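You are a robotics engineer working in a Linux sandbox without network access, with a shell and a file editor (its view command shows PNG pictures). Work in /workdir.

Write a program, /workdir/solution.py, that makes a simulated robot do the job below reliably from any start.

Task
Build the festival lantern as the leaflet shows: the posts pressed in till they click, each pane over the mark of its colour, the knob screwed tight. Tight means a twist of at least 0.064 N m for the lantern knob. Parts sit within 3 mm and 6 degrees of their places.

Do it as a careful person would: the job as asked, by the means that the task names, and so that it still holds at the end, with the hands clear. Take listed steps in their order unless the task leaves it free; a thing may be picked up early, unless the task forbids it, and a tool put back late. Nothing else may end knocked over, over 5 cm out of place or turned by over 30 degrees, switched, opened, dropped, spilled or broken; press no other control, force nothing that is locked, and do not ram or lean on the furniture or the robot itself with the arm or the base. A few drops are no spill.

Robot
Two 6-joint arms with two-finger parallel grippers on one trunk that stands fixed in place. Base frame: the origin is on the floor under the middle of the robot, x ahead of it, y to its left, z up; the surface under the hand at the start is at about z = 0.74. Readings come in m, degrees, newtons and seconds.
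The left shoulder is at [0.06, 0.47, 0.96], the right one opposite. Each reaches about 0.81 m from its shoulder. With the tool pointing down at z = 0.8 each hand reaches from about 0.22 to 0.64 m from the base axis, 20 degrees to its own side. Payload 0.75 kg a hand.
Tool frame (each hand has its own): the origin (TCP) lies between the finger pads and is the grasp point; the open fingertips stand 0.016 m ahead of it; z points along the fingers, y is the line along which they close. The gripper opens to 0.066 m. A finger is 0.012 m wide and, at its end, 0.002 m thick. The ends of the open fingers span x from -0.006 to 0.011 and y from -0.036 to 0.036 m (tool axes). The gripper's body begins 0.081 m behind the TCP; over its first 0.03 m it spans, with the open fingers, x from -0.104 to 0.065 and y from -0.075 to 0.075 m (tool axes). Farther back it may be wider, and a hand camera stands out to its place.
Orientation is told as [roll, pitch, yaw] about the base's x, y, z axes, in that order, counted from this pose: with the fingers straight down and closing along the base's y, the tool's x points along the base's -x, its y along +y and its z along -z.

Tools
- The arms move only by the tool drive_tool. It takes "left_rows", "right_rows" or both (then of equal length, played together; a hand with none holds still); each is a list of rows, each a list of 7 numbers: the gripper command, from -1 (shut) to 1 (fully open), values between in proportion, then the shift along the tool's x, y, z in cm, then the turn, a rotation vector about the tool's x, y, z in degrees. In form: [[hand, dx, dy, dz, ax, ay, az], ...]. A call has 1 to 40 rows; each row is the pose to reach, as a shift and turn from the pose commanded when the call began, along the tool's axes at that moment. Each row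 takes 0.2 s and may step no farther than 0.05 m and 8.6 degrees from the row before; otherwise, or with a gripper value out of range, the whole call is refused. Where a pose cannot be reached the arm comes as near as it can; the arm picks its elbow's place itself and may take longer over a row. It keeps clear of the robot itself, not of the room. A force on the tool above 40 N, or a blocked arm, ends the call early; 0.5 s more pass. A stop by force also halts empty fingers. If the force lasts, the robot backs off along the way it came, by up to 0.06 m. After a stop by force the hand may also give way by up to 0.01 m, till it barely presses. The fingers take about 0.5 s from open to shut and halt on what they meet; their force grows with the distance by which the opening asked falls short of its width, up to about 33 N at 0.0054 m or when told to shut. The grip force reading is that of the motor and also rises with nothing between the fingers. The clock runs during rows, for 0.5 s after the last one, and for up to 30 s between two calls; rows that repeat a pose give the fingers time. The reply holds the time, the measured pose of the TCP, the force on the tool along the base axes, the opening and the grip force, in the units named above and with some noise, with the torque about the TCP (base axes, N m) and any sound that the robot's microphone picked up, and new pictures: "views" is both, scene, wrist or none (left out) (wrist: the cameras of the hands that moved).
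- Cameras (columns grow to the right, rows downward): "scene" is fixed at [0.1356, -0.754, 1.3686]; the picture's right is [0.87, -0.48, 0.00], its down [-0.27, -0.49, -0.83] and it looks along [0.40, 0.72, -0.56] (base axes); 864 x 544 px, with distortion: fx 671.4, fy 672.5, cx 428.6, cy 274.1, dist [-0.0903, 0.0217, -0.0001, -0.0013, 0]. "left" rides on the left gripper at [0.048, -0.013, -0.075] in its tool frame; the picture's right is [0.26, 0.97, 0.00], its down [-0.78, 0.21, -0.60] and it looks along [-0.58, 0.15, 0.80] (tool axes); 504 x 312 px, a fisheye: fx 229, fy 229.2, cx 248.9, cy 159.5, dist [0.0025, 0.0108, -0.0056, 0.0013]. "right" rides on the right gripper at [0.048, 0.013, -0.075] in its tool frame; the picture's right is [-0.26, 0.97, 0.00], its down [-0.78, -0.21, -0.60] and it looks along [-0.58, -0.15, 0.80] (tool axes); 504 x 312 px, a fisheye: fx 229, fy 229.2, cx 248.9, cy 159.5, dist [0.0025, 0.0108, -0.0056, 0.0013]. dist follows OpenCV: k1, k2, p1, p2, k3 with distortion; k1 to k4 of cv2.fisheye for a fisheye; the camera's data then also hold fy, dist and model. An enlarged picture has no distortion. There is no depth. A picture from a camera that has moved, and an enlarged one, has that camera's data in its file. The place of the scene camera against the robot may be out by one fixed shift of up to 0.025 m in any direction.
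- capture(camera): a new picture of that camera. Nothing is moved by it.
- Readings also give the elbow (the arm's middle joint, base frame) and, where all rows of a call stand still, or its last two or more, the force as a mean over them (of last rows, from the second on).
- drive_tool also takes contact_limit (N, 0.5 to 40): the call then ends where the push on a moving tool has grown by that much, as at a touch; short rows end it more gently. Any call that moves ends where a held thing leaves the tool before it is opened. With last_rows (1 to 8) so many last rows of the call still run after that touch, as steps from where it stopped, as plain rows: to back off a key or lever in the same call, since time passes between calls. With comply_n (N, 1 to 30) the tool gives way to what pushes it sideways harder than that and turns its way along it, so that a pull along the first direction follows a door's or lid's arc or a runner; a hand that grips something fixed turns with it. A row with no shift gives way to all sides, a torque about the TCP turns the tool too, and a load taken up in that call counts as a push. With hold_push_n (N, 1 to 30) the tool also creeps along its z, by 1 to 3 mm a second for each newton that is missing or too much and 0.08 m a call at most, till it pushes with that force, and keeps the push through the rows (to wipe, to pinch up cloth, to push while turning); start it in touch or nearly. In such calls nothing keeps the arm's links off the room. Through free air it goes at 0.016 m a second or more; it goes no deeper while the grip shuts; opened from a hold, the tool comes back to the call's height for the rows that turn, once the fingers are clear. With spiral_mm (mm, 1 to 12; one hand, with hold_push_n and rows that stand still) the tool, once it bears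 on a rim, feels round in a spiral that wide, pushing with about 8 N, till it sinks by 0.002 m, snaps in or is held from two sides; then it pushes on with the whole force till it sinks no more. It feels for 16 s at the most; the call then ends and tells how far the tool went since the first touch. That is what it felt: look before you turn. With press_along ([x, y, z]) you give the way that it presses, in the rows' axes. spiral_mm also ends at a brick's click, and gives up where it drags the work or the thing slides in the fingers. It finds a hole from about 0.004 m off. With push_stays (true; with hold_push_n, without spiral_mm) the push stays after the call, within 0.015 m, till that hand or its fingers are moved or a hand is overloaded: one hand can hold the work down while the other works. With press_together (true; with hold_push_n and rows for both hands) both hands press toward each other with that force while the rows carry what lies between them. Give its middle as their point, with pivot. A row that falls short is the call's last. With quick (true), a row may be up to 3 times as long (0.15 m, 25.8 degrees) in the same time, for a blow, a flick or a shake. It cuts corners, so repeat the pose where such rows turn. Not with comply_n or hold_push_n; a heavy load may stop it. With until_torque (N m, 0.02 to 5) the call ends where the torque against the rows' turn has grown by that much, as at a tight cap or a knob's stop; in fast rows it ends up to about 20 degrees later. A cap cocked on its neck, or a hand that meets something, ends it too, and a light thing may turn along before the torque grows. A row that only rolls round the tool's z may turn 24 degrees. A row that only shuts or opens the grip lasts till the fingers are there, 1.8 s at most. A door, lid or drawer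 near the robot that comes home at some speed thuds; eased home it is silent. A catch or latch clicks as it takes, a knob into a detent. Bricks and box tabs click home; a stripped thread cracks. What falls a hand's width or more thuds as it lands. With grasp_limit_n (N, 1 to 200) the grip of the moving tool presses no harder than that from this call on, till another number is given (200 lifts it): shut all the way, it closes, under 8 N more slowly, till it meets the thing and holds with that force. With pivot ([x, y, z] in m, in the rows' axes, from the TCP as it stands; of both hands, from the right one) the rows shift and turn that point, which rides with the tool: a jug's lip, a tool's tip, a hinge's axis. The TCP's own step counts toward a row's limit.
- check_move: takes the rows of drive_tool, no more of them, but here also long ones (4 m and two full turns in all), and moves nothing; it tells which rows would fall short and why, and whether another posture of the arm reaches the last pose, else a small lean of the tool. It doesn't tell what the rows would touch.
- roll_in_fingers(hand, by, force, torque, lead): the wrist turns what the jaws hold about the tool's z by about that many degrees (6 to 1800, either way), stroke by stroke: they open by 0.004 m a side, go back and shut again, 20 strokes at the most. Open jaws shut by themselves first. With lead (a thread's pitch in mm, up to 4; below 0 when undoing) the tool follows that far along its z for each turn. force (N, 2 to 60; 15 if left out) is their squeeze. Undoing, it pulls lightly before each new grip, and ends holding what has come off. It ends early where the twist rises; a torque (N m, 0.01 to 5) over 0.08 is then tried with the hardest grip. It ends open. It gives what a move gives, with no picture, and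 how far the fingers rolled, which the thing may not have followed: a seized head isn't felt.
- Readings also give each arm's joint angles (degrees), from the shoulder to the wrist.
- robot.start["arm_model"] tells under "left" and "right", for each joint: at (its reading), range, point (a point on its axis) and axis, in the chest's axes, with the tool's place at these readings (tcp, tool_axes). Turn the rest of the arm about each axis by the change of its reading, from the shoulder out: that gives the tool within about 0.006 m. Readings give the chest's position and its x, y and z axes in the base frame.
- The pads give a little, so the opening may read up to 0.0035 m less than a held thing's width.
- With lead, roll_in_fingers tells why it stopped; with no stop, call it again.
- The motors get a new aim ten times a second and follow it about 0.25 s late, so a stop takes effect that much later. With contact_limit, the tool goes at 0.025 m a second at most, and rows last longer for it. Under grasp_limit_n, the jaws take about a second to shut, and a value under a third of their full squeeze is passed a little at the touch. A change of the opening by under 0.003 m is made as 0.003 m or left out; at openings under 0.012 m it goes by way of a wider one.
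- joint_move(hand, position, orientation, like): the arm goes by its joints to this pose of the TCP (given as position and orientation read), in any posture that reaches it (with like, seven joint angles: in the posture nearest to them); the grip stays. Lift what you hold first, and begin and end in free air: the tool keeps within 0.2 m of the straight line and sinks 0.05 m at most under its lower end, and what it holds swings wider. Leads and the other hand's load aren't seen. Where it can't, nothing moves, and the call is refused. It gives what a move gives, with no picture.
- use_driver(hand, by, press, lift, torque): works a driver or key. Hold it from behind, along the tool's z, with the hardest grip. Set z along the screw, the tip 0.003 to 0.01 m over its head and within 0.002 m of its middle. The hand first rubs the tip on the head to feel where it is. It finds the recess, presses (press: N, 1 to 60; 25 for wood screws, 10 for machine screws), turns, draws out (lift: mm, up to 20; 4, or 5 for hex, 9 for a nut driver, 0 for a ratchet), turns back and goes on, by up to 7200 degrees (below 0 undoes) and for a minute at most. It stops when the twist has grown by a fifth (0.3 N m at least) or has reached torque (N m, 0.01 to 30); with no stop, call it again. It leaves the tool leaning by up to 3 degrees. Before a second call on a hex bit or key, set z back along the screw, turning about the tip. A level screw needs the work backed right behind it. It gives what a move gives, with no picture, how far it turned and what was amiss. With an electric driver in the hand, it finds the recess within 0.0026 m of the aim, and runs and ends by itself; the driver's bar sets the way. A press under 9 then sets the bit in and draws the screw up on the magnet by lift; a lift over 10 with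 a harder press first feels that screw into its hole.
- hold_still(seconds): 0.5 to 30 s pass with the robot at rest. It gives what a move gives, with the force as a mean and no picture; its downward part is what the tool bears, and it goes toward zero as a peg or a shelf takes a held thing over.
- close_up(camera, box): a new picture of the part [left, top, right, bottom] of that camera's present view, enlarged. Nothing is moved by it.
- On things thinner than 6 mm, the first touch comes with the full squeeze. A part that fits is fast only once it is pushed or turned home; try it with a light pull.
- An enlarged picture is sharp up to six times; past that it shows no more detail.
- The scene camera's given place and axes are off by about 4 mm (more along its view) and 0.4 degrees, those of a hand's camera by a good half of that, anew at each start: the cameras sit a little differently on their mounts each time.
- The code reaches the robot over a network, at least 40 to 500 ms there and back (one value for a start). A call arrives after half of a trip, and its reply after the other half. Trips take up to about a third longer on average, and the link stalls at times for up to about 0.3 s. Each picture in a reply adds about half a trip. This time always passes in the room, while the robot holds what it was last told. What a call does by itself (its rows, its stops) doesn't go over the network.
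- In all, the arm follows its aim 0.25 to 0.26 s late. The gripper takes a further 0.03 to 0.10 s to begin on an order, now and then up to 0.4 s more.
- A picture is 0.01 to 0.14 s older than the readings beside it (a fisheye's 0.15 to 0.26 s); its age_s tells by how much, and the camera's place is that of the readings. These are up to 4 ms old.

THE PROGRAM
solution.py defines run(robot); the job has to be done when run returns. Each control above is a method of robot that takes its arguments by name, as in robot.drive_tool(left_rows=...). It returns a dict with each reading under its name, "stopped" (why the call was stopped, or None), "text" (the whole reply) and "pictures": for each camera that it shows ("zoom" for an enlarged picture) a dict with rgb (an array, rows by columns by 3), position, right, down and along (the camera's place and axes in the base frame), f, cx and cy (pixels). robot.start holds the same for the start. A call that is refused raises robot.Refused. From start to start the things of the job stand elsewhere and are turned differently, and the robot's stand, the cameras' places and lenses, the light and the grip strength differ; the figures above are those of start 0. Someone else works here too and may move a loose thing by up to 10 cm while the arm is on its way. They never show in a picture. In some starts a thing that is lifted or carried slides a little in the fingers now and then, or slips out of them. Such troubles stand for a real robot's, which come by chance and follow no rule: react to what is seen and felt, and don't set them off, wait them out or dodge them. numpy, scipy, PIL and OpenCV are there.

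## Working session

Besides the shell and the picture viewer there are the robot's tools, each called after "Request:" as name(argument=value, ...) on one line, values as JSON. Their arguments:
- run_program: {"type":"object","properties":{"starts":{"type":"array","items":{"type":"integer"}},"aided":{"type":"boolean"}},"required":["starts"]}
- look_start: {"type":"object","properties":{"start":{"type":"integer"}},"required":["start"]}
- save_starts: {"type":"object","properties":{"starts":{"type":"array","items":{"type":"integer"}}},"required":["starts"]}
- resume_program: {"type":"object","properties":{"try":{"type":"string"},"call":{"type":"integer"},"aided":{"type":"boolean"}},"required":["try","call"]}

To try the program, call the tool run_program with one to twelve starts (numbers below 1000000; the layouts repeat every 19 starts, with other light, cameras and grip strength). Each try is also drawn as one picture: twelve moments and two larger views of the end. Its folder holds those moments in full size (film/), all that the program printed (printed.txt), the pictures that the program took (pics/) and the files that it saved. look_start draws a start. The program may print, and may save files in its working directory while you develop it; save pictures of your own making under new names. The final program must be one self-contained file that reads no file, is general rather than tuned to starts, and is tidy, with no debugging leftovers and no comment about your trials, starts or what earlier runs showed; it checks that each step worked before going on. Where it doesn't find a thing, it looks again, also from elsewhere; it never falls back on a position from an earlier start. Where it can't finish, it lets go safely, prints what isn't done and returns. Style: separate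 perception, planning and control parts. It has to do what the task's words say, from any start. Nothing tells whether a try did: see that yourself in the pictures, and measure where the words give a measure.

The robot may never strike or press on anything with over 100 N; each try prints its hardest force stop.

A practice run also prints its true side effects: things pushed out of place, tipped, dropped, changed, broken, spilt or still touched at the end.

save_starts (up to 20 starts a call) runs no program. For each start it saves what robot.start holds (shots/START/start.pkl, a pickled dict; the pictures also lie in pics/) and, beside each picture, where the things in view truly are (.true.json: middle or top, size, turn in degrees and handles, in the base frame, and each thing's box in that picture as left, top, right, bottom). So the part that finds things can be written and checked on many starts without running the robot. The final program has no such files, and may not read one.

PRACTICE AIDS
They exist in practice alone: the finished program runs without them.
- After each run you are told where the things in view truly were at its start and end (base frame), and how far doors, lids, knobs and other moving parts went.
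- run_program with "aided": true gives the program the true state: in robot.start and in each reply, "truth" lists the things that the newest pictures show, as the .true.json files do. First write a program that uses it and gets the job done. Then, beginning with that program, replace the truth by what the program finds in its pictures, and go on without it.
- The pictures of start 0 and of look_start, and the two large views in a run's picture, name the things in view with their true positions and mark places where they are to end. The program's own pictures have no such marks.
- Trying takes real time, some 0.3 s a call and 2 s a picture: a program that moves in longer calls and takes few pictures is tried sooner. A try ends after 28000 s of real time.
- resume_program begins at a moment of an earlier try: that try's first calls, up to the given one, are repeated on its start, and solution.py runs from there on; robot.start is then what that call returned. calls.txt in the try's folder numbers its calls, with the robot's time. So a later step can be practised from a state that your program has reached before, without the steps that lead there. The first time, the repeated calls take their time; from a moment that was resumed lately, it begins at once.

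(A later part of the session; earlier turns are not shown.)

```bash
cd /workdir && cat dev/src/f_arm.py dev/src/g_look.py
```

```text
# ======================================================================================
# Control
# ======================================================================================

STIFFNESS = np.array([250.0, 320.0, 180.0, 60.0, 135.0, 60.0])     # N m for each radian
PLAY = np.array([0.12, 0.7, 0.4, 0.25, 0.3, 0.2]) * DEG            # how far friction lets a joint trail
WAIST, SHOULDER, ELBOW, WRIST, ROLL = 0, 1, 2, 4, 5
ROLL_END = 165 * DEG


class Arm:
    """Drives one arm in joint space, making up for the sag and the friction of its joints."""

    def __init__(self, robot, side):
        self.robot, self.side = robot, side
        self.chain = Chain(robot.start, side)
        self.lens = Lens(robot.start["pictures"][side])
        sag = np.array([0.0, 1.1, 0.45, 0.0, 0.0, 0.0]) * DEG
        self.lag = np.array([sag - PLAY, sag + PLAY])     # angle less command, when turning up and down
        self.wrist_lag = -0.15 * DEG                      # the same after the wrist has taken a run-up
        self.roll_sense = np.sign(self.chain.axes[ROLL] @ self.chain.tool[:3, 2])
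        self.grip, self.clicks = 1.0, 0
        self.absorb(robot.start)
        self.cast_off()

    def absorb(self, reply):
        """Takes over the readings of a reply."""
        def reading(name):
            return np.array(reply[f"{self.side}_{name}"], float)

        rotation = Rotation.from_euler("xyz", reading("orientation"), degrees=True).as_matrix() @ FINGERS_DOWN
        self.measured = frame(rotation, reading("position"))
        self.q = self.chain.sharpen(reading("joint angles")[JOINTS] * DEG, self.measured, 0.03 * DEG)
        self.opening = float(reading("gripper_width"))
        self.clicks += any(sound in str(reply.get("heard")) for sound in ("snap", "click"))
        self.reply = reply

    @property
    def pose(self):
        return self.chain.pose(self.q)

    def anchor(self):
        """Makes a short joint move, after which the commanded pose is known exactly."""
        like = self.reply[f"{self.side}_joint angles"]
        for step in [(0, 0, 0.015), (0, 0, 0), (0.02, 0, 0), (0, 0, -0.01), (0.02, 0, -0.01)]:
            target = shift(*step) @ self.measured
            angles = Rotation.from_matrix(target[:3, :3] @ FINGERS_DOWN).as_euler("xyz", degrees=True)
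            try:
                self.absorb(self.robot.joint_move(hand=self.side, position=target[:3, 3].tolist(),
                                                  orientation=angles.tolist(), like=like))
            except self.robot.Refused:
                continue
            aim = self.chain.read_joints(target, self.q)
            if aim is not None:
                self.aim, self.anchored = aim, True
                return
        self.cast_off()

    def cast_off(self):
        """Guesses the commands, at the start and after a stop."""
        self.aim, self.anchored = self.q - self.lag.mean(0), False

    def play(self, rows, aim, **options):
        """Sends rows that end at these commanded joint angles. Returns why the arm was stopped, or None."""
        reply = self.robot.drive_tool(**{f"{self.side}_rows": [[self.grip, *map(float, row)] for row in rows]}, **options)
        self.absorb(reply)
        self.aim = aim
        stopped = reply["stopped"] or next((text for name, text in reply.items() if "out of reach" in name), None)
        if stopped:
            self.cast_off()
        return stopped

    def drive(self, aims):
        """Goes through commanded joint angles, one row for each or more."""
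        steps, last = [], self.aim
        for aim in aims:
            move = gap(self.chain.read_pose(last), self.chain.read_pose(aim))
            count = int(np.ceil(max(norm(move[:3]) / 0.045, norm(move[3:]) / (7.8 * DEG), 1)))
            steps += [last + (aim - last) * (i + 1) / count for i in range(count)]
            last = aim
        while steps:
            origin = inv(self.chain.read_pose(self.aim))
            moves = (untwist(origin @ self.chain.read_pose(aim)) for aim in steps[:40])
            rows = [np.r_[move[:3] * 100, move[3:] / DEG]
                    for move in itertools.takewhile(lambda move: norm(move[3:]) < 165 * DEG, moves)]
            stopped = self.play(rows, steps[len(rows) - 1])
            if stopped:
                raise Upset(stopped)
            steps = steps[len(rows):]

    def roll(self, angle, step, **options):
        """Turns the last joint alone to an angle. Returns why the arm was stopped, or None."""
        turns = np.linspace(0, angle - self.aim[ROLL], int(abs(angle - self.aim[ROLL]) / step) + 2)[1:]
        rows = [(0, 0, 0, 0, 0, self.roll_sense * part / DEG) for part in turns]
        return self.play(rows, np.r_[self.aim[:ROLL], angle], **options)

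    def travel(self, path):
        """Goes briskly along a path of joint angles, to within a few millimetres."""
        self.drive([q - self.lag.mean(0) for q in path])

    def creep(self, path, free=True):
        """Goes slowly along a path, each command leading its joint by the lag that was last seen.

        free tells that nothing is touched on the way, so that the lag can be learnt from it.
        """
        aims, aim, turned, sense = [], self.aim, self.q, np.zeros(6)
        for q in path:
            moving = np.abs(q - turned) > 0.03 * DEG
            sense, turned = np.where(moving, np.sign(q - turned), sense), np.where(moving, q, turned)
            aim = np.select([sense > 0, sense < 0], q - self.lag, aim)
            aims.append(aim)
        self.drive(aims + aims[-1:])
        if free and self.anchored:
            miss = np.clip(self.q - path[-1], -0.5 * DEG, 0.5 * DEG)
            self.lag += miss * np.array([sense > 0, sense < 0]) * np.where(miss * sense < 0, 0.8, 0.5)

    def slide(self, target, step=5 * MM, **options):
        """Creeps straight to a pose."""
        path = self.chain.line(self.q, target, step)
        if path is None:
            raise Upset(f"the {self.side} hand cannot reach on")
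        self.creep(path, **options)

    def rise(self, height, step=8 * MM, **options):
        """Goes straight up or, where that is out of reach, up and back toward the shoulder."""
        inward = unit((self.chain.shoulder - self.pose[:3, 3]) * [1, 1, 0])
        targets = [frame(position=(UP + inward * back) * height) @ self.pose for back in (0, 0.15, 0.3, 0.5, 0.8)]
        self.slide(next((one for one in targets if self.chain.line(self.q, one, step)), targets[0]), step, **options)

    def drag(self, poses):
        """Draws a load through these poses as far as they can be reached, and makes up for what the arm trails."""
        path = [self.q]
        for pose in poses:
            q = self.chain.joints(pose, path[-1])
            if q is None:
                break
            path.append(q)
        self.creep(path, free=False)
        self.drive([self.aim + (path[-1] - self.q) * share for share in (0.3, 0.6, 0.9, 0.9)])

    def eased_aim(self):
        """Commands at which the joints rest in the middle of their play."""
        return self.aim + np.clip(self.q - self.lag.mean(0) - self.aim, -PLAY, PLAY)

    def steps_to(self, tip, goal):
        """The turns of waist, shoulder and wrist that bring the tip, a point of the tool, to a goal."""
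        joints, q = [WAIST, SHOULDER, WRIST], self.q.copy()
        for _ in range(2):
            point = apply(self.chain.pose(q), tip)
            q[joints] += np.linalg.solve(self.chain.jacobian(q, point)[:3, joints], goal - point)
        return q - self.q

    def settle(self, tip, goal, tolerance=0.6 * MM, tries=10):
        """Sets waist and wrist so that the shoulder alone would take the tip to the goal. Returns the miss.

        The other joints rest, since they move in jerks. The wrist does so too, unless it takes a run-up.
        """
        aim = self.eased_aim()
        for attempt in range(tries + 1):
            steps = self.steps_to(tip, goal)
            misses = np.abs(steps) * norm(self.chain.jacobian(self.q, apply(self.pose, tip))[:2], axis=0)
            miss = np.hypot(misses[WAIST], misses[WRIST])
            if miss < tolerance * (1 + 0.08 * attempt) or attempt == tries:
                return miss
            wanted, aims = self.q + steps, []
            waist, wrist = misses[[WAIST, WRIST]] > 0.6 * tolerance
            sense = int(steps[WAIST] < 0)
            if waist:
                aim[WAIST] = wanted[WAIST] - self.lag[sense, WAIST]
            if wrist:
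                aim[WRIST] = wanted[WRIST] - self.wrist_lag
                aims = [aim - 0.9 * DEG * (np.arange(6) == WRIST)] * 2
            self.drive(aims + [aim.copy()])
            error = np.clip(self.q - wanted, -0.3 * DEG, 0.3 * DEG)
            self.lag[sense, WAIST] += 0.45 * error[WAIST] * waist
            self.wrist_lag += 0.35 * error[WRIST] * wrist

    def sink(self, tip, goal):
        """Takes the tip to the goal's height by the shoulder alone."""
        step = self.steps_to(tip, goal)[SHOULDER]
        aim = self.eased_aim()
        first, last = aim[SHOULDER], self.q[SHOULDER] + step - self.lag[int(step < 0), SHOULDER]
        self.drive([np.where(np.arange(6) == SHOULDER, angle, aim) for angle in [*np.linspace(first, last, 6), last]])

    def dip(self, target, tip, step=2 * MM, **options):
        """Creeps a short way to a pose with the elbow at rest, since the elbow moves in jerks."""
        start, path = apply(self.pose, tip), [self.q]
        way = apply(target, tip) - start
        count = int(norm(way) / step) + 1
        for left in np.arange(count - 1, -1, -1) / count:
            path.append(self.chain.nudge(path[-1], shift(z=-way[2] * left) @ target, tip, [ELBOW]))
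        self.creep(path[1:], **options)

    def bear_down(self, tip, force, start):
        """Adds to the commands at the start what makes the tip push straight down with a force."""
        aim = start - self.chain.jacobian(self.q, apply(self.pose, tip))[2] * force / STIFFNESS
        self.drive([self.aim + (aim - self.aim) * share for share in (0.25, 0.5, 0.75, 1, 1)])

    def press(self, tip, force):
        self.bear_down(tip, force, self.eased_aim())
        self.relax()

    def screw(self, force, torque, step):
        """Bears down and rolls on as far as the wrist can. Tells whether the twist reached the torque."""
        self.bear_down(np.zeros(3), force, self.eased_aim())
        stopped = self.roll(min(ROLL_END, self.aim[ROLL] + 39 * step), step, until_torque=torque)
        if stopped and "torque" not in stopped:
            raise Upset(stopped)
        self.relax()
        return bool(stopped)

    def relax(self):
        aim = self.q - self.lag.mean(0)
        self.drive([(self.aim + aim) / 2, aim])

    def set_opening(self, opening):
        self.grip = float(np.clip(2 * opening / FULL_OPENING - 1, -1, 1))

    def move_fingers(self, opening):
        self.set_opening(opening)
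        self.drive([self.aim] * 2)

    def grips(self, width):
        """Whether the fingers are shut on something of about this width."""
        return self.grip < -0.99 and max(width - 3.5 * MM, 0.25 * width) < self.opening < width + 1.3 * MM

    def fingers(self, pose=None, opening=None):
        """The two fingers as shapes with their poses."""
        pose = self.pose if pose is None else pose
        half = (self.opening if opening is None else opening) / 2
        return [(FINGERS[0], pose @ shift(y=half)), (FINGERS[1], pose @ shift(y=-half))]

    def as_picture(self, data):
        self.q = self.chain.sharpen(self.q, camera_pose(data) @ inv(self.chain.given_mount), 0.005 * DEG)
        picture = Picture(data, self.pose @ self.chain.mount, self.fingers())
        picture.chain, picture.q = self.chain, self.q
        return picture

    def capture(self):
        return self.as_picture(self.robot.capture(camera=self.side)["pictures"][self.side])

    def close_up(self, points, border=4):
        """An enlarged picture of the part of the view in which these points lie."""
        pixels = self.lens.project(apply(inv(self.pose @ self.chain.mount), points))
        low = np.clip(pixels.min(0) - border, 0, self.lens.size - 30)
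        high = np.clip(pixels.max(0) + border, low + 30, self.lens.size)
        reply = self.robot.close_up(camera=self.side, box=[int(v) for v in (*low, *high)])
        return self.as_picture(reply["pictures"]["zoom"])



# ======================================================================================
# Looking
# ======================================================================================

# The places on the table at which each hand looks when it searches.
SEARCH_PLACES = {"right": [(0.33, -0.27), (0.52, -0.2), (0.5, -0.48), (0.38, -0.05), (0.3, -0.55)],
                 "left": [(0.42, 0.22), (0.38, 0.05), (0.45, 0.4)]}
# For each kind of thing: the height of its frame over its ground, and the least score and share that count as seen.
SIGNS = {"base": (22 * MM, 0.25, 0.56), "rack": (0, 0.3, 0.55), "tray": (0, 0.25, 0.4), "candle": (0, 0.3, 0.65),
         "ring": (8 * MM, 0.4, 0.5), "dome": (0, 0.5, 0.5), "knob": (0, 0.45, 0.5), "post": (PEG, 0.5, 0.5),
         "pane": (0, 0.5, 0.76)}


def loose_spread(kind, shifts, turn=3.0, tilt=1.0):
    """The uncertainty of a thing that stands somewhere; the turn of a round one does not matter."""
    return spread_of(shifts, (tilt, tilt, 0.05 if kind in ROUND_KINDS else turn))


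class Lookout:
    """Moves the hand cameras about, and keeps the world up to date by what they see."""

    def __init__(self, arms, world):
        self.arms, self.world = arms, world
        self.sightings, self.placing = [], 0
        self.table_pictures = []

    def clearance(self, arm):
        held = self.world.on(arm)
        load = (held[0].shape, held[0].local) if held else None
        return Clearance(self.world, max(arm.opening, (arm.grip + 1) / 2 * FULL_OPENING), load, held)

    def withdraw(self, arm, least=0.0):
        """Lifts a hand straight up till it is clear of everything, or as far as it can."""
        clearance, target = self.clearance(arm), None
        for height in np.arange(0.01, 0.17, 0.01):
            if arm.chain.line(arm.q, shift(z=height) @ arm.pose, 0.02) is None:
                break
            target = shift(z=height) @ arm.pose
            if height >= least and clearance(target) > 0.015:
                break
        if target is not None:
            arm.slide(target, 8 * MM, free=False)

    def go(self, arm, q):
        """Takes a hand, with what it holds, to a posture by a free way."""
        if not arm.anchored:
            arm.anchor()
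        path = None if q is None else plan_route(arm.chain, self.clearance(arm), arm.q, q)
        if path is None:
            raise Upset(f"the {arm.side} hand finds no free way")
        arm.travel(path)

    def view(self, arm, target, distance, roll=0, tilt=0):
        """Takes a hand to where it sees a point. Tells whether it can."""
        if not self.world.on(arm):
            arm.set_opening(FULL_OPENING)
        q = free_view(arm.chain, self.clearance(arm), target, distance, roll * DEG, tilt * DEG)
        if q is not None:
            self.go(arm, q)
        return q is not None

    def circle(self, arm, target, distance):
        """Takes a hand round a point, and yields at each place from which it sees it."""
        for roll in (0, 55, -55):
            if any(self.view(arm, target, distance, roll * share, tilt) for share, tilt in ((1, 10), (0.6, 25))):
                yield

    def park(self, arm):
        side = 1 if arm.side == "left" else -1
        self.go(arm, arm.chain.joints(frame(tool_rotation(side * 10 * DEG), (0.36, side * 0.52, 1.04))))

    def call(self, side):
        """The arm of one side, with the other one out of its way."""
        for arm in self.arms.values():
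            if arm.side != side and abs(arm.pose[1, 3]) < 0.49:
                self.park(arm)
        return self.arms[side]

    def close_up(self, arm, thing, border=8):
        return arm.close_up(apply(thing.pose, self.world.group(thing).corners), border)

    def fit(self, picture, thing, spread, slides=()):
        others = self.world.scenery([thing, *self.world.landmarks(thing)])
        return fit_slid(picture, self.world.group(thing), thing.pose, spread, others, slides)

    def measure(self, arm, thing, spread, picture=None, slides=()):
        """Places a thing exactly by a close-up. Tells whether it was there."""
        fit = self.fit(picture or self.close_up(arm, thing), thing, spread, slides)
        seen = fit.share > SIGNS[thing.kind][2] - 0.01 * len(self.world.on(thing, "pane")) and fit.count > 8
        if seen:
            thing.put(fit.pose, thing.holder)
        return seen

    def recognise(self, arm, view, thing, tries=3):
        """Looks for a thing in a wide picture, and makes sure of it by a close-up. Tells whether it was found."""
        height, least_score, least_share = SIGNS[thing.kind]
        before, parts, fits = thing.pose, self.world.on(thing), []
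        tilt = 0.3 if thing.kind in ("base", "rack") else 1 if thing.home is None else 2.5
        for score, pose in view.spot(pattern_with(thing.kind, height, parts), tries):
            thing.put(self.world.on_tray(pose, height) if thing.kind in LOOSE_KINDS else shift(z=height) @ pose)
            if thing.kind == "base" and len(parts) < 8 and abs(wrap(yaw_of(pose) - yaw_of(before))) > np.pi / 2:
                thing.put(thing.pose @ upright((0, 0, 0), np.pi))
            if score > least_score and view.picture.shows(apply(thing.pose, thing.shape.corners)).mean() > 0.6:
                fits.append((score, self.fit(view.picture, thing, loose_spread(thing.kind, (3, 3, 2), tilt=tilt))))
        for _, fit in sorted(fits, key=lambda found: -found[0] - found[1].share)[:2]:
            thing.put(fit.pose)
            if fit.share > 0.7 * least_share and self.measure(arm, thing, loose_spread(thing.kind, 2, 1.5, 1.5 * tilt)):
                return True
        thing.put(before)
        return False

    def fit_resting(self, pictures, thing, place):
        """The best fit among all the ways in which a part may stand or lie at a place."""
        others, best = self.world.scenery([thing]), Fit(place)
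        for rest in resting_poses(thing.kind):
            spread = spread_of((4, 4, 1.5), (2, 2, 6), inv(rest))
            fits = [fit_pose([picture], thing.shape, place @ rest, spread, others, 1) for picture in pictures]
            share = np.mean([fit.share for fit in fits])
            if share > best.share:
                best = Fit(fits[-1].pose, share, min(fit.count for fit in fits))
        return best

    def recognise_toppled(self, arm, view, thing):
        """Like recognise, for a part that may stand or lie. It takes pictures from several sides to tell which."""
        _, least_score, least_share = SIGNS[thing.kind]
        room = lathe([(0.035, 0), (0.035, 0.05)], 8)
        places = [self.world.on_tray(pose, 0) for score, pose in view.spot(PATTERNS[thing.kind], 2) if score > 0.6 * least_score]
        firsts = [(place, arm.close_up(apply(place, room))) for place in places
                  if view.picture.shows(apply(place, room)).mean() > 0.7]
        for place, first in firsts:
            fit = self.fit_resting([first], thing, place)
            if fit.share > least_share + 0.05:
                place[:2, 3] = apply(fit.pose, UP * WAISTS[thing.kind])[:2]
                more = [arm.close_up(apply(place, room)) for _ in self.circle(arm, place[:3, 3], 0.22)]
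                fit = self.fit_resting([first, *more], thing, place)
                if fit.share > least_share + 0.05 and fit.count > 15:
                    thing.put(fit.pose)
                    return True
        return False

    def search(self, arm, things, near=(), toppled=False):
        """Looks from one place after the other till all these things are found."""
        missing, recognise = list(things), self.recognise_toppled if toppled else self.recognise
        for roll, distance in ((0, 0.4), (50, 0.33), (-50, 0.33), (0, 0.27)):
            for place in [*near, *SEARCH_PLACES[arm.side]]:
                if not self.view(arm, np.array([*place[:2], TABLE]), distance, roll):
                    continue
                self.table_pictures.append(arm.capture())
                view = TopView(self.table_pictures[-1], others=[(ROBOT_PLATE, np.eye(4))])
                missing = [thing for thing in missing if not recognise(arm, view, thing)]
                if not missing:
                    return
        raise Trouble("cannot find the " + " and the ".join(thing.kind for thing in missing))

    def spot_base(self, picture, base):
        """Finds the base in a picture whose own pose is only roughly known."""
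        score, pose = TopView(picture, others=[(ROBOT_PLATE, np.eye(4))]).spot(PATTERNS["base"], 1)[0]
        pose = shift(z=BASE_HEIGHT) @ pose
        if abs(wrap(yaw_of(pose) - yaw_of(base.pose))) > np.pi / 2:
            pose = pose @ upright((0, 0, 0), np.pi)
        fit = fit_pose([picture], BASE, pose, spread_of((3, 3, 10), 3), [(ROBOT_PLATE, np.eye(4))])
        found = score > 0.45 and fit.share > 0.6
        if found:
            base.put(fit.pose)
        return found

    def find_base(self, arm, base):
        if self.spot_base(arm.capture(), base):
            return
        for place in [(0.38, -0.05), (0.38, -0.2), (0.42, 0.05), *SEARCH_PLACES[arm.side]]:
            if self.view(arm, np.array([*place, TABLE]), 0.36, 0, 10) and self.spot_base(arm.capture(), base):
                return
        raise Trouble("cannot find the base")

    def count_sightings(self, arm):
        return sum(sighting[0] == arm.side for sighting in self.sightings)

    def calibrate(self, arm, base):
        """Sights the base from several sides, to learn where the arm and its camera truly are."""
        chains = {side: one.chain for side, one in self.arms.items()}
        arm.set_opening(FULL_OPENING)
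        for q in calibration_postures(arm.chain, Clearance(self.world, FULL_OPENING), base.pose, 5):
            self.go(arm, q)
            self.table_pictures.append(arm.capture())
            before, spotted = base.pose, self.spot_base(self.table_pictures[-1], base)
            if norm((base.position - before[:3, 3])[:2]) > (45 if self.count_sightings(arm) < 2 else 22) * MM:
                before, self.placing = base.pose, self.placing + 1
            picture = self.close_up(arm, base)
            fit = self.fit(picture, base, spread_of(2, 1) if spotted else spread_of(4, 1.5))
            base.put(before)
            if fit.share > SIGNS["base"][2]:
                self.sightings.append((arm.side, picture.q, inv(picture.pose) @ fit.pose, self.placing))
                base.put(calibrate(chains, self.sightings)[self.placing])

    def find_rack(self, arm, rack, near=()):
        """Finds the rack, and makes sure that its row is not taken for one that begins some places earlier or later."""
        self.search(arm, [rack], near)
        for _ in range(4):
            self.view(arm, apply(rack.pose, RACK_MIDDLE), 0.36)
            picture, pose, fits = self.close_up(arm, rack, 40), rack.pose, []
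            for places in (0, -1, 1):
                rack.put(pose @ shift(x=places * RACK_PITCH))
                fits.append(self.fit(picture, rack, loose_spread("rack", 2, 1, 0.5)))
            best = max(fits, key=lambda fit: fit.share)
            rack.put(best.pose)
            if best is fits[0]:
                return

    def find_in_rack(self, arm, rack, part):
        """Looks from several sides for a part that has stayed in its place in the rack, or has fallen back there."""
        self.find_rack(arm, rack, [apply(rack.pose, RACK_MIDDLE)])
        for roll, size in ((0, 1.5), (40, 3), (-40, 3)):
            part.put(rack.pose @ part.slot, rack)
            spread = loose_spread(part.kind, size, 2 * size, size)
            if self.view(arm, part.position + UP * 0.08, 0.22, roll, 10) and self.measure(arm, part, spread):
                return
        part.put(NOWHERE)
        raise Trouble(f"cannot find the {part.kind}")

    def read_colours(self, arm, rack):
        """Tells the panes in the rack by their colours, two of each."""
        panes = self.world.on(rack, "pane")
        for roll in (None, 0, 40, -40):
            if roll is not None and not self.view(arm, panes[2].position + UP * 0.08, 0.3, roll, 15):
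                continue
            picture = arm.close_up(np.vstack([apply(pane.pose, PANE.corners) for pane in panes]))
            for pane in panes:
                pane.colour = pane_colour(picture, pane.pose, self.world.scenery([pane])) or pane.colour
            if sorted(str(pane.colour) for pane in panes) == sorted(MARK_COLOURS):
                return
        raise Trouble("cannot tell the colours of the panes")

    def overview(self):
        """All the pictures of the table so far, each placed by what is now known of the arm that took it."""
        for picture in self.table_pictures:
            picture.pose = picture.chain.pose(picture.q) @ picture.chain.mount
        return Overview(self.table_pictures, [(ROBOT_PLATE, np.eye(4))])

    def spot_leaflet(self, leaflet):
        """Places the leaflet, so that the hands can keep off it."""
        score, pose = self.overview().spot(PATTERNS["leaflet"], 1)[0]
        if score > 0.3:
            leaflet.put(pose)
```

```bash
cd /workdir && sed -n 1,270p dev/src/h_job.py
```

```text
# ======================================================================================
# The job
# ======================================================================================

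MOST_SETBACKS = 5              # in one step
HOVER = 5 * MM
KNOB_TORQUE = 0.11
MOST_TURN = 100 * DEG          # by which the lantern is turned in one haul
PRESS_FORCES = (13, 18, 23, 27, 31)
SLIDES = np.array([-15, -12, -9, -6, -3, 3, 6]) * MM           # how a part may have slid in the fingers
# Where a seat is tried, one time after the other: away from the shoulder and to the side.
MISSES = np.array([(0, 0, 0), (-0.7, 0, 0), (1.3, 0, 0), (-2, 0, 0), (0, 1.5, 0), (0, -1.5, 0)]) * MM


class Job:
    """The steps of the leaflet."""

    def __init__(self, robot):
        self.robot, self.world = robot, World()
        self.arms = {side: Arm(robot, side) for side in ("left", "right")}
        self.look = Lookout(self.arms, self.world)
        self.base, self.tray, self.rack, self.candle, self.ring, self.dome, self.knob = (
            self.world.add(kind, NOWHERE) for kind in ("base", "tray", "rack", "candle", "ring", "dome", "knob"))
        self.posts = [self.world.add("post", upright((RACK_PITCH * k, 0, 0.019), 30 * DEG), self.rack) for k in range(6)]
        self.panes = [self.world.add("pane", upright((RACK_PITCH * k, 0.12, TRAY_FLOOR), 90 * DEG), self.rack) for k in range(6)]
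        self.steps = [("looking over the table", "survey"), ("drawing the base near", "fetch_base"), ("the candle", "set_candle"),
                      *[("a post", "set_post"), ("pressing a post in", "press_post")] * 6,
                      *[("a pane", "set_pane")] * 6, ("the ring", "set_ring"), ("the dome", "set_dome"), ("the knob", "set_knob"),
                      ("screwing the knob tight", "tighten_knob"), ("clearing the hands", "clear_hands")]
        self.side, self.place = "right", None          # the arm at work, and where the lantern is to stand
        self.first_bay, self.front = None, None        # the bay that is filled first, and the one that is to face left
        self.part, self.seat = None, None              # the part that is being put in, and where
        self.last_post, self.clicks = None, 0          # the last post, and the clicks that were heard before it

    # ---- getting ready

    def survey(self):
        for arm in self.arms.values():
            arm.anchor()
        right = self.look.call("right")
        self.look.find_base(right, self.base)
        self.look.calibrate(right, self.base)
        left = self.look.call("left")
        self.look.calibrate(left, self.base)
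        self.look.find_rack(left, self.rack)
        self.look.read_colours(left, self.rack)
        self.look.search(self.look.call("right"), [self.tray, self.ring, self.dome, self.candle, self.knob])
        self.look.spot_leaflet(self.world.add("leaflet", NOWHERE))
        self.world.floor = TABLE

    def fetch_base(self):
        """Slides the base to where both arms reach it, with an orange mark toward the left arm."""
        left, right = self.arms["left"].chain, self.arms["right"].chain
        if self.place is None:
            table, foot = self.look.overview(), self.base.position - UP * BASE_HEIGHT
            self.place = choose_work_place(table.grid, table.room(foot), foot, left, right)
        self.front = self.first_bay = min((k for k in range(6) if MARK_COLOURS[k] == "orange"), key=lambda k: abs(self.turn_to_face(k)))
        self.arrange_lantern(7 * MM, 10 * DEG)
        self.look.placing += 1
        for arm in self.arms.values():
            if self.look.count_sightings(arm) < 4:
                self.look.calibrate(self.look.call(arm.side), self.base)

    def turn_to_face(self, bay):
        """The turn of the lantern that brings a bay round to the left arm."""
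        return wrap(choose_facing(self.arms["left"].chain, self.place) - yaw_of(self.base.pose) - bearing(bay_pose(bay)[:3, 3]))

    def arrange_lantern(self, most_shift, most_turn):
        """Sees to it that the lantern stands in its place, with its front toward the left arm."""
        for _ in range(6):
            move = (self.place - self.base.position) * [1, 1, 0]
            angle = self.turn_to_face(self.front) if most_turn < np.pi else 0.0
            if norm(move) < most_shift and abs(angle) < most_turn:
                return
            angles = [angle] + [-angle] * int(abs(angle) > 160 * DEG)
            self.haul(move, np.clip(angles, -MOST_TURN, MOST_TURN))

    def haul(self, move, angles):
        """Slides the lantern over the table and turns it by one of the angles, or as much of the way as an arm can."""
        grips, handling = lantern_grips(self.world.on(self.base))
        clearance = Clearance(self.world, handling.opening, ignore=self.world.family(self.base))
        for share in (1, 0.6, 0.3):
            options = [(*choose_haul(arm.chain, clearance, grips, haul_poses(self.base.pose, move * share, angle * share)),
                        arm.side, angle) for arm in self.arms.values() if not self.world.on(arm) for angle in angles]
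            cost, grip, side, angle = min(options, key=lambda option: option[0])
            if grip is not None:
                break
        else:
            raise Trouble("no hand can move the lantern")
        arm = self.call(side)
        self.grasp(arm, self.base, grip, handling.opening, 0.04)
        if arm.grips(handling.width):
            arm.drag([pose @ grip for pose in haul_poses(self.base.pose, move * share, angle * share)[1:]])
            moved = arm.pose @ inv(grip)
            self.base.put(upright((*moved[:2, 3], self.base.position[2]), yaw_of(moved)))
        self.release(arm, handling.opening, 0.04)
        self.find_hauled_lantern(arm, shift(*apply(grip, PAD) * [1, 1, 0]), np.sign(angle))

    def find_hauled_lantern(self, arm, pivot, sense):
        """Measures the lantern after a haul, in which it may have lagged about the place where it was held."""
        picture, hauled = self.look.close_up(arm, self.base, 16), self.base.pose
        for lag in (2, 9, 16):
            self.base.put(hauled @ pivot @ upright((0, 0, 0), -sense * lag * DEG) @ inv(pivot))
            if self.look.measure(arm, self.base, spread_of((2, 2, 1), (0.3, 0.3, 2), pivot), picture):
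                return
        self.base.put(hauled)
        raise Upset("the lantern did not follow the hand")

    # ---- handling a part

    def call(self, side):
        self.side = side
        return self.look.call(side)

    def find_lantern(self, arm, spread=spread_of((2, 2, 0.7), (0.25, 0.25, 1.5))):
        """Measures the lantern from where the hand is. Returns the picture."""
        picture = self.look.close_up(arm, self.base)
        if not self.look.measure(arm, self.base, spread, picture):
            raise Upset("the lantern is not where it was")
        return picture

    def approach(self, arm, thing, grip, opening, rise):
        """Comes down to just over a grip, looking at the thing on the way. Returns the tool's pose at the grip."""
        arm.set_opening(opening)
        self.look.go(arm, arm.chain.joints(shift(z=rise) @ thing.pose @ grip))
        shifts = (2.5, 2.5, 2.5 if thing.holder is None and thing is not self.base else 1.2)
        picture = self.look.close_up(arm, thing)
        if not self.look.measure(arm, thing, loose_spread(thing.kind, shifts, tilt=0.3 if thing is self.base else 1.5), picture):
            raise Upset(f"the {thing.kind} is not where it was")
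        if thing.colour and thing.holder is self.rack:
            if pane_colour(picture, thing.pose, self.world.scenery([thing])) not in (None, thing.colour):
                raise Upset("the pane has another colour")
        target = thing.pose @ grip
        arm.slide(shift(z=rise - 8 * MM) @ target)
        arm.slide(shift(z=8 * MM) @ target, 8 * MM)
        return target

    def close_in(self, arm, target):
        arm.settle(PAD, apply(target, PAD), 1 * MM, 4)
        arm.sink(PAD, apply(target, PAD))

    def grasp(self, arm, thing, grip, opening, rise):
        self.close_in(arm, self.approach(arm, thing, grip, opening, rise))
        arm.move_fingers(0)

    def pick_up(self, arm, thing, grip, lift):
        """Shuts the fingers on a part and lifts it."""
        arm.move_fingers(0)
        if not arm.grips(thing.handling.width):
            thing.failed_grips.append(arm.pose[:3, 1])
            self.release(arm, thing.handling.opening, rise_over(thing, grip))
            raise Upset(f"the fingers missed the {thing.kind}")
        thing.home = thing.pose
        thing.put(thing.pose, arm)
        thing.local[1, 3] -= apply(thing.local, apply(grip, PAD))[1]
        arm.slide(shift(z=lift) @ arm.pose, free=False)

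    def release(self, arm, opening, rise):
        arm.relax()
        arm.move_fingers(opening)
        arm.rise(rise)

    def stand_up(self, arm, thing):
        """Takes a toppled part with the hand aslant one way, and lets go of it with the hand aslant the other way."""
        grip, end = choose_righting(arm.chain, self.world, thing)
        if grip is None:
            raise Upset(f"the fingers cannot get at the toppled {thing.kind}")
        arm.slide(self.approach(arm, thing, grip, thing.handling.opening, RIGHTING_LIFT))
        self.pick_up(arm, thing, grip, RIGHTING_LIFT)
        self.look.go(arm, arm.chain.joints(shift(z=RIGHTING_LIFT) @ end))
        arm.slide(shift(z=12 * MM) @ end)
        arm.slide(end, free=False)
        thing.put(thing.pose)
        self.release(arm, thing.handling.opening, RIGHTING_LIFT)
        self.look.search(arm, [thing], [thing.position], toppled=True)

    def take(self, arm, thing, seat):
        handling = thing.handling
        for _ in range(3):
            if tilt_of(thing.pose) > 45 * DEG:
                self.stand_up(arm, thing)
        grip = choose_grip(arm.chain, self.world, thing, self.base.pose @ seat)
        if grip is None:
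            raise Upset(f"the fingers cannot get at the {thing.kind}")
        inside = norm((thing.position - self.base.position)[:2]) < 0.08
        self.close_in(arm, self.approach(arm, thing, grip, handling.opening, rise_over(thing, grip)))
        self.pick_up(arm, thing, grip, handling.lift)
        if inside:
            self.look.withdraw(arm)

    def measure_held(self, arm, thing):
        """Finds out how a part lies in the fingers."""
        if not arm.grips(thing.handling.width):
            raise Upset(f"the {thing.kind} has left the fingers")
        pad = inv(thing.local) @ shift(*PAD)
        picture = self.look.close_up(arm, thing, 14)
        for shifts, turns in (((1.5, 0.7, 2), (1, 2, 2)), ((4, 1, 6), (2, 6, 4))):
            if self.look.measure(arm, thing, spread_of(shifts, turns, pad), picture, SLIDES):
                return
        raise Upset(f"the {thing.kind} is not in the fingers")

    def line_up(self, arm, thing, seat):
        """Brings a held part right over its seat. Returns the seat, turned as the part is."""
        handling = thing.handling
        clearance = Clearance(self.world, handling.opening, ignore=[thing])
        self.measure_held(arm, thing)
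        pose = choose_seat(arm.chain, clearance, handling, self.base.pose @ seat, thing.local)[1]
        if pose is None:
            raise Trouble(f"the seat of the {thing.kind} is out of reach")
        seat = inv(self.base.pose) @ pose

        def tool(height):
            return shift(z=handling.depth + height) @ self.base.pose @ seat @ inv(thing.local)

        self.look.go(arm, arm.chain.joints(tool(handling.watch)))
        picture = self.find_lantern(arm)
        if thing is self.knob:
            self.look.measure(arm, self.dome, spread_of((1.2, 1.2, 0.2), (0.2, 0.2, 0.05)), picture)
            seat[:2, 3] = self.dome.local[:2, 3]
        self.measure_held(arm, thing)
        arm.slide(tool(handling.watch - 4 * MM))
        arm.slide(tool(HOVER + 5 * MM * (thing.kind == "pane")), 3 * MM)
        return seat

    def enter(self, arm, thing, seat):
        """Leads a part's foot into the mouth of its seat. Tells whether it went in."""
        handling = thing.handling
        tip = apply(thing.local, handling.foot)
        mouth = apply(self.base.pose @ seat, handling.foot) + UP * handling.depth
        arm.settle(tip, mouth - UP * (0.3 if thing.kind == "post" else 1) * MM)
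        for depth in (5, 8) if thing.kind == "post" else (3,):
            arm.sink(tip, mouth - UP * depth * MM)
            if thing.kind != "post" or self.height(thing, seat) < handling.depth - 2 * MM:
                return True
        return False

    def height(self, thing, seat):
        foot = thing.handling.foot
        return apply(thing.pose, foot)[2] - apply(self.base.pose @ seat, foot)[2]

    def is_down(self, arm, thing, seat, most):
        """Tells whether a held part is at most so high over its seat. One that seems higher may only have slid."""
        if self.height(thing, seat) > most:
            self.measure_held(arm, thing)
        return self.height(thing, seat) <= most

    def lower(self, arm, thing, seat):
        """Lowers a part all the way into its seat. Tells whether it got there."""
        handling = thing.handling
        tip, target = apply(thing.local, handling.foot), self.base.pose @ seat @ inv(thing.local)
        if not self.enter(arm, thing, seat):
            return False
        if thing.kind == "pane":
            arm.dip(shift(z=handling.depth - 15 * MM) @ target, tip, free=False)
            if self.height(thing, seat) > handling.depth - 7 * MM:
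                return False
            arm.slide(shift(z=3 * MM) @ target, 4 * MM, free=False)
            return self.is_down(arm, thing, seat, 12 * MM) and self.in_grooves(arm, thing, seat)
        arm.dip(shift(z=-1 * MM) @ target, tip, free=False)
        if thing.kind == "post" and not self.is_down(arm, thing, seat, 8 * MM):
            return False
        arm.press(tip, 10 if thing.kind == "post" else 3)
        return self.is_down(arm, thing, seat, 3 * MM)

    def in_grooves(self, arm, pane, seat):
        """Tells whether a pane that is still held stands between the middles of its two posts."""
        if not self.look.measure(arm, self.base, spread_of((3, 3, 1), (0.3, 0.3, 2))):
            return False
        corners = apply(inv(self.base.pose @ seat) @ pane.pose, [(-0.025, 0, 0.1), (0.025, 0, 0.1)])
```

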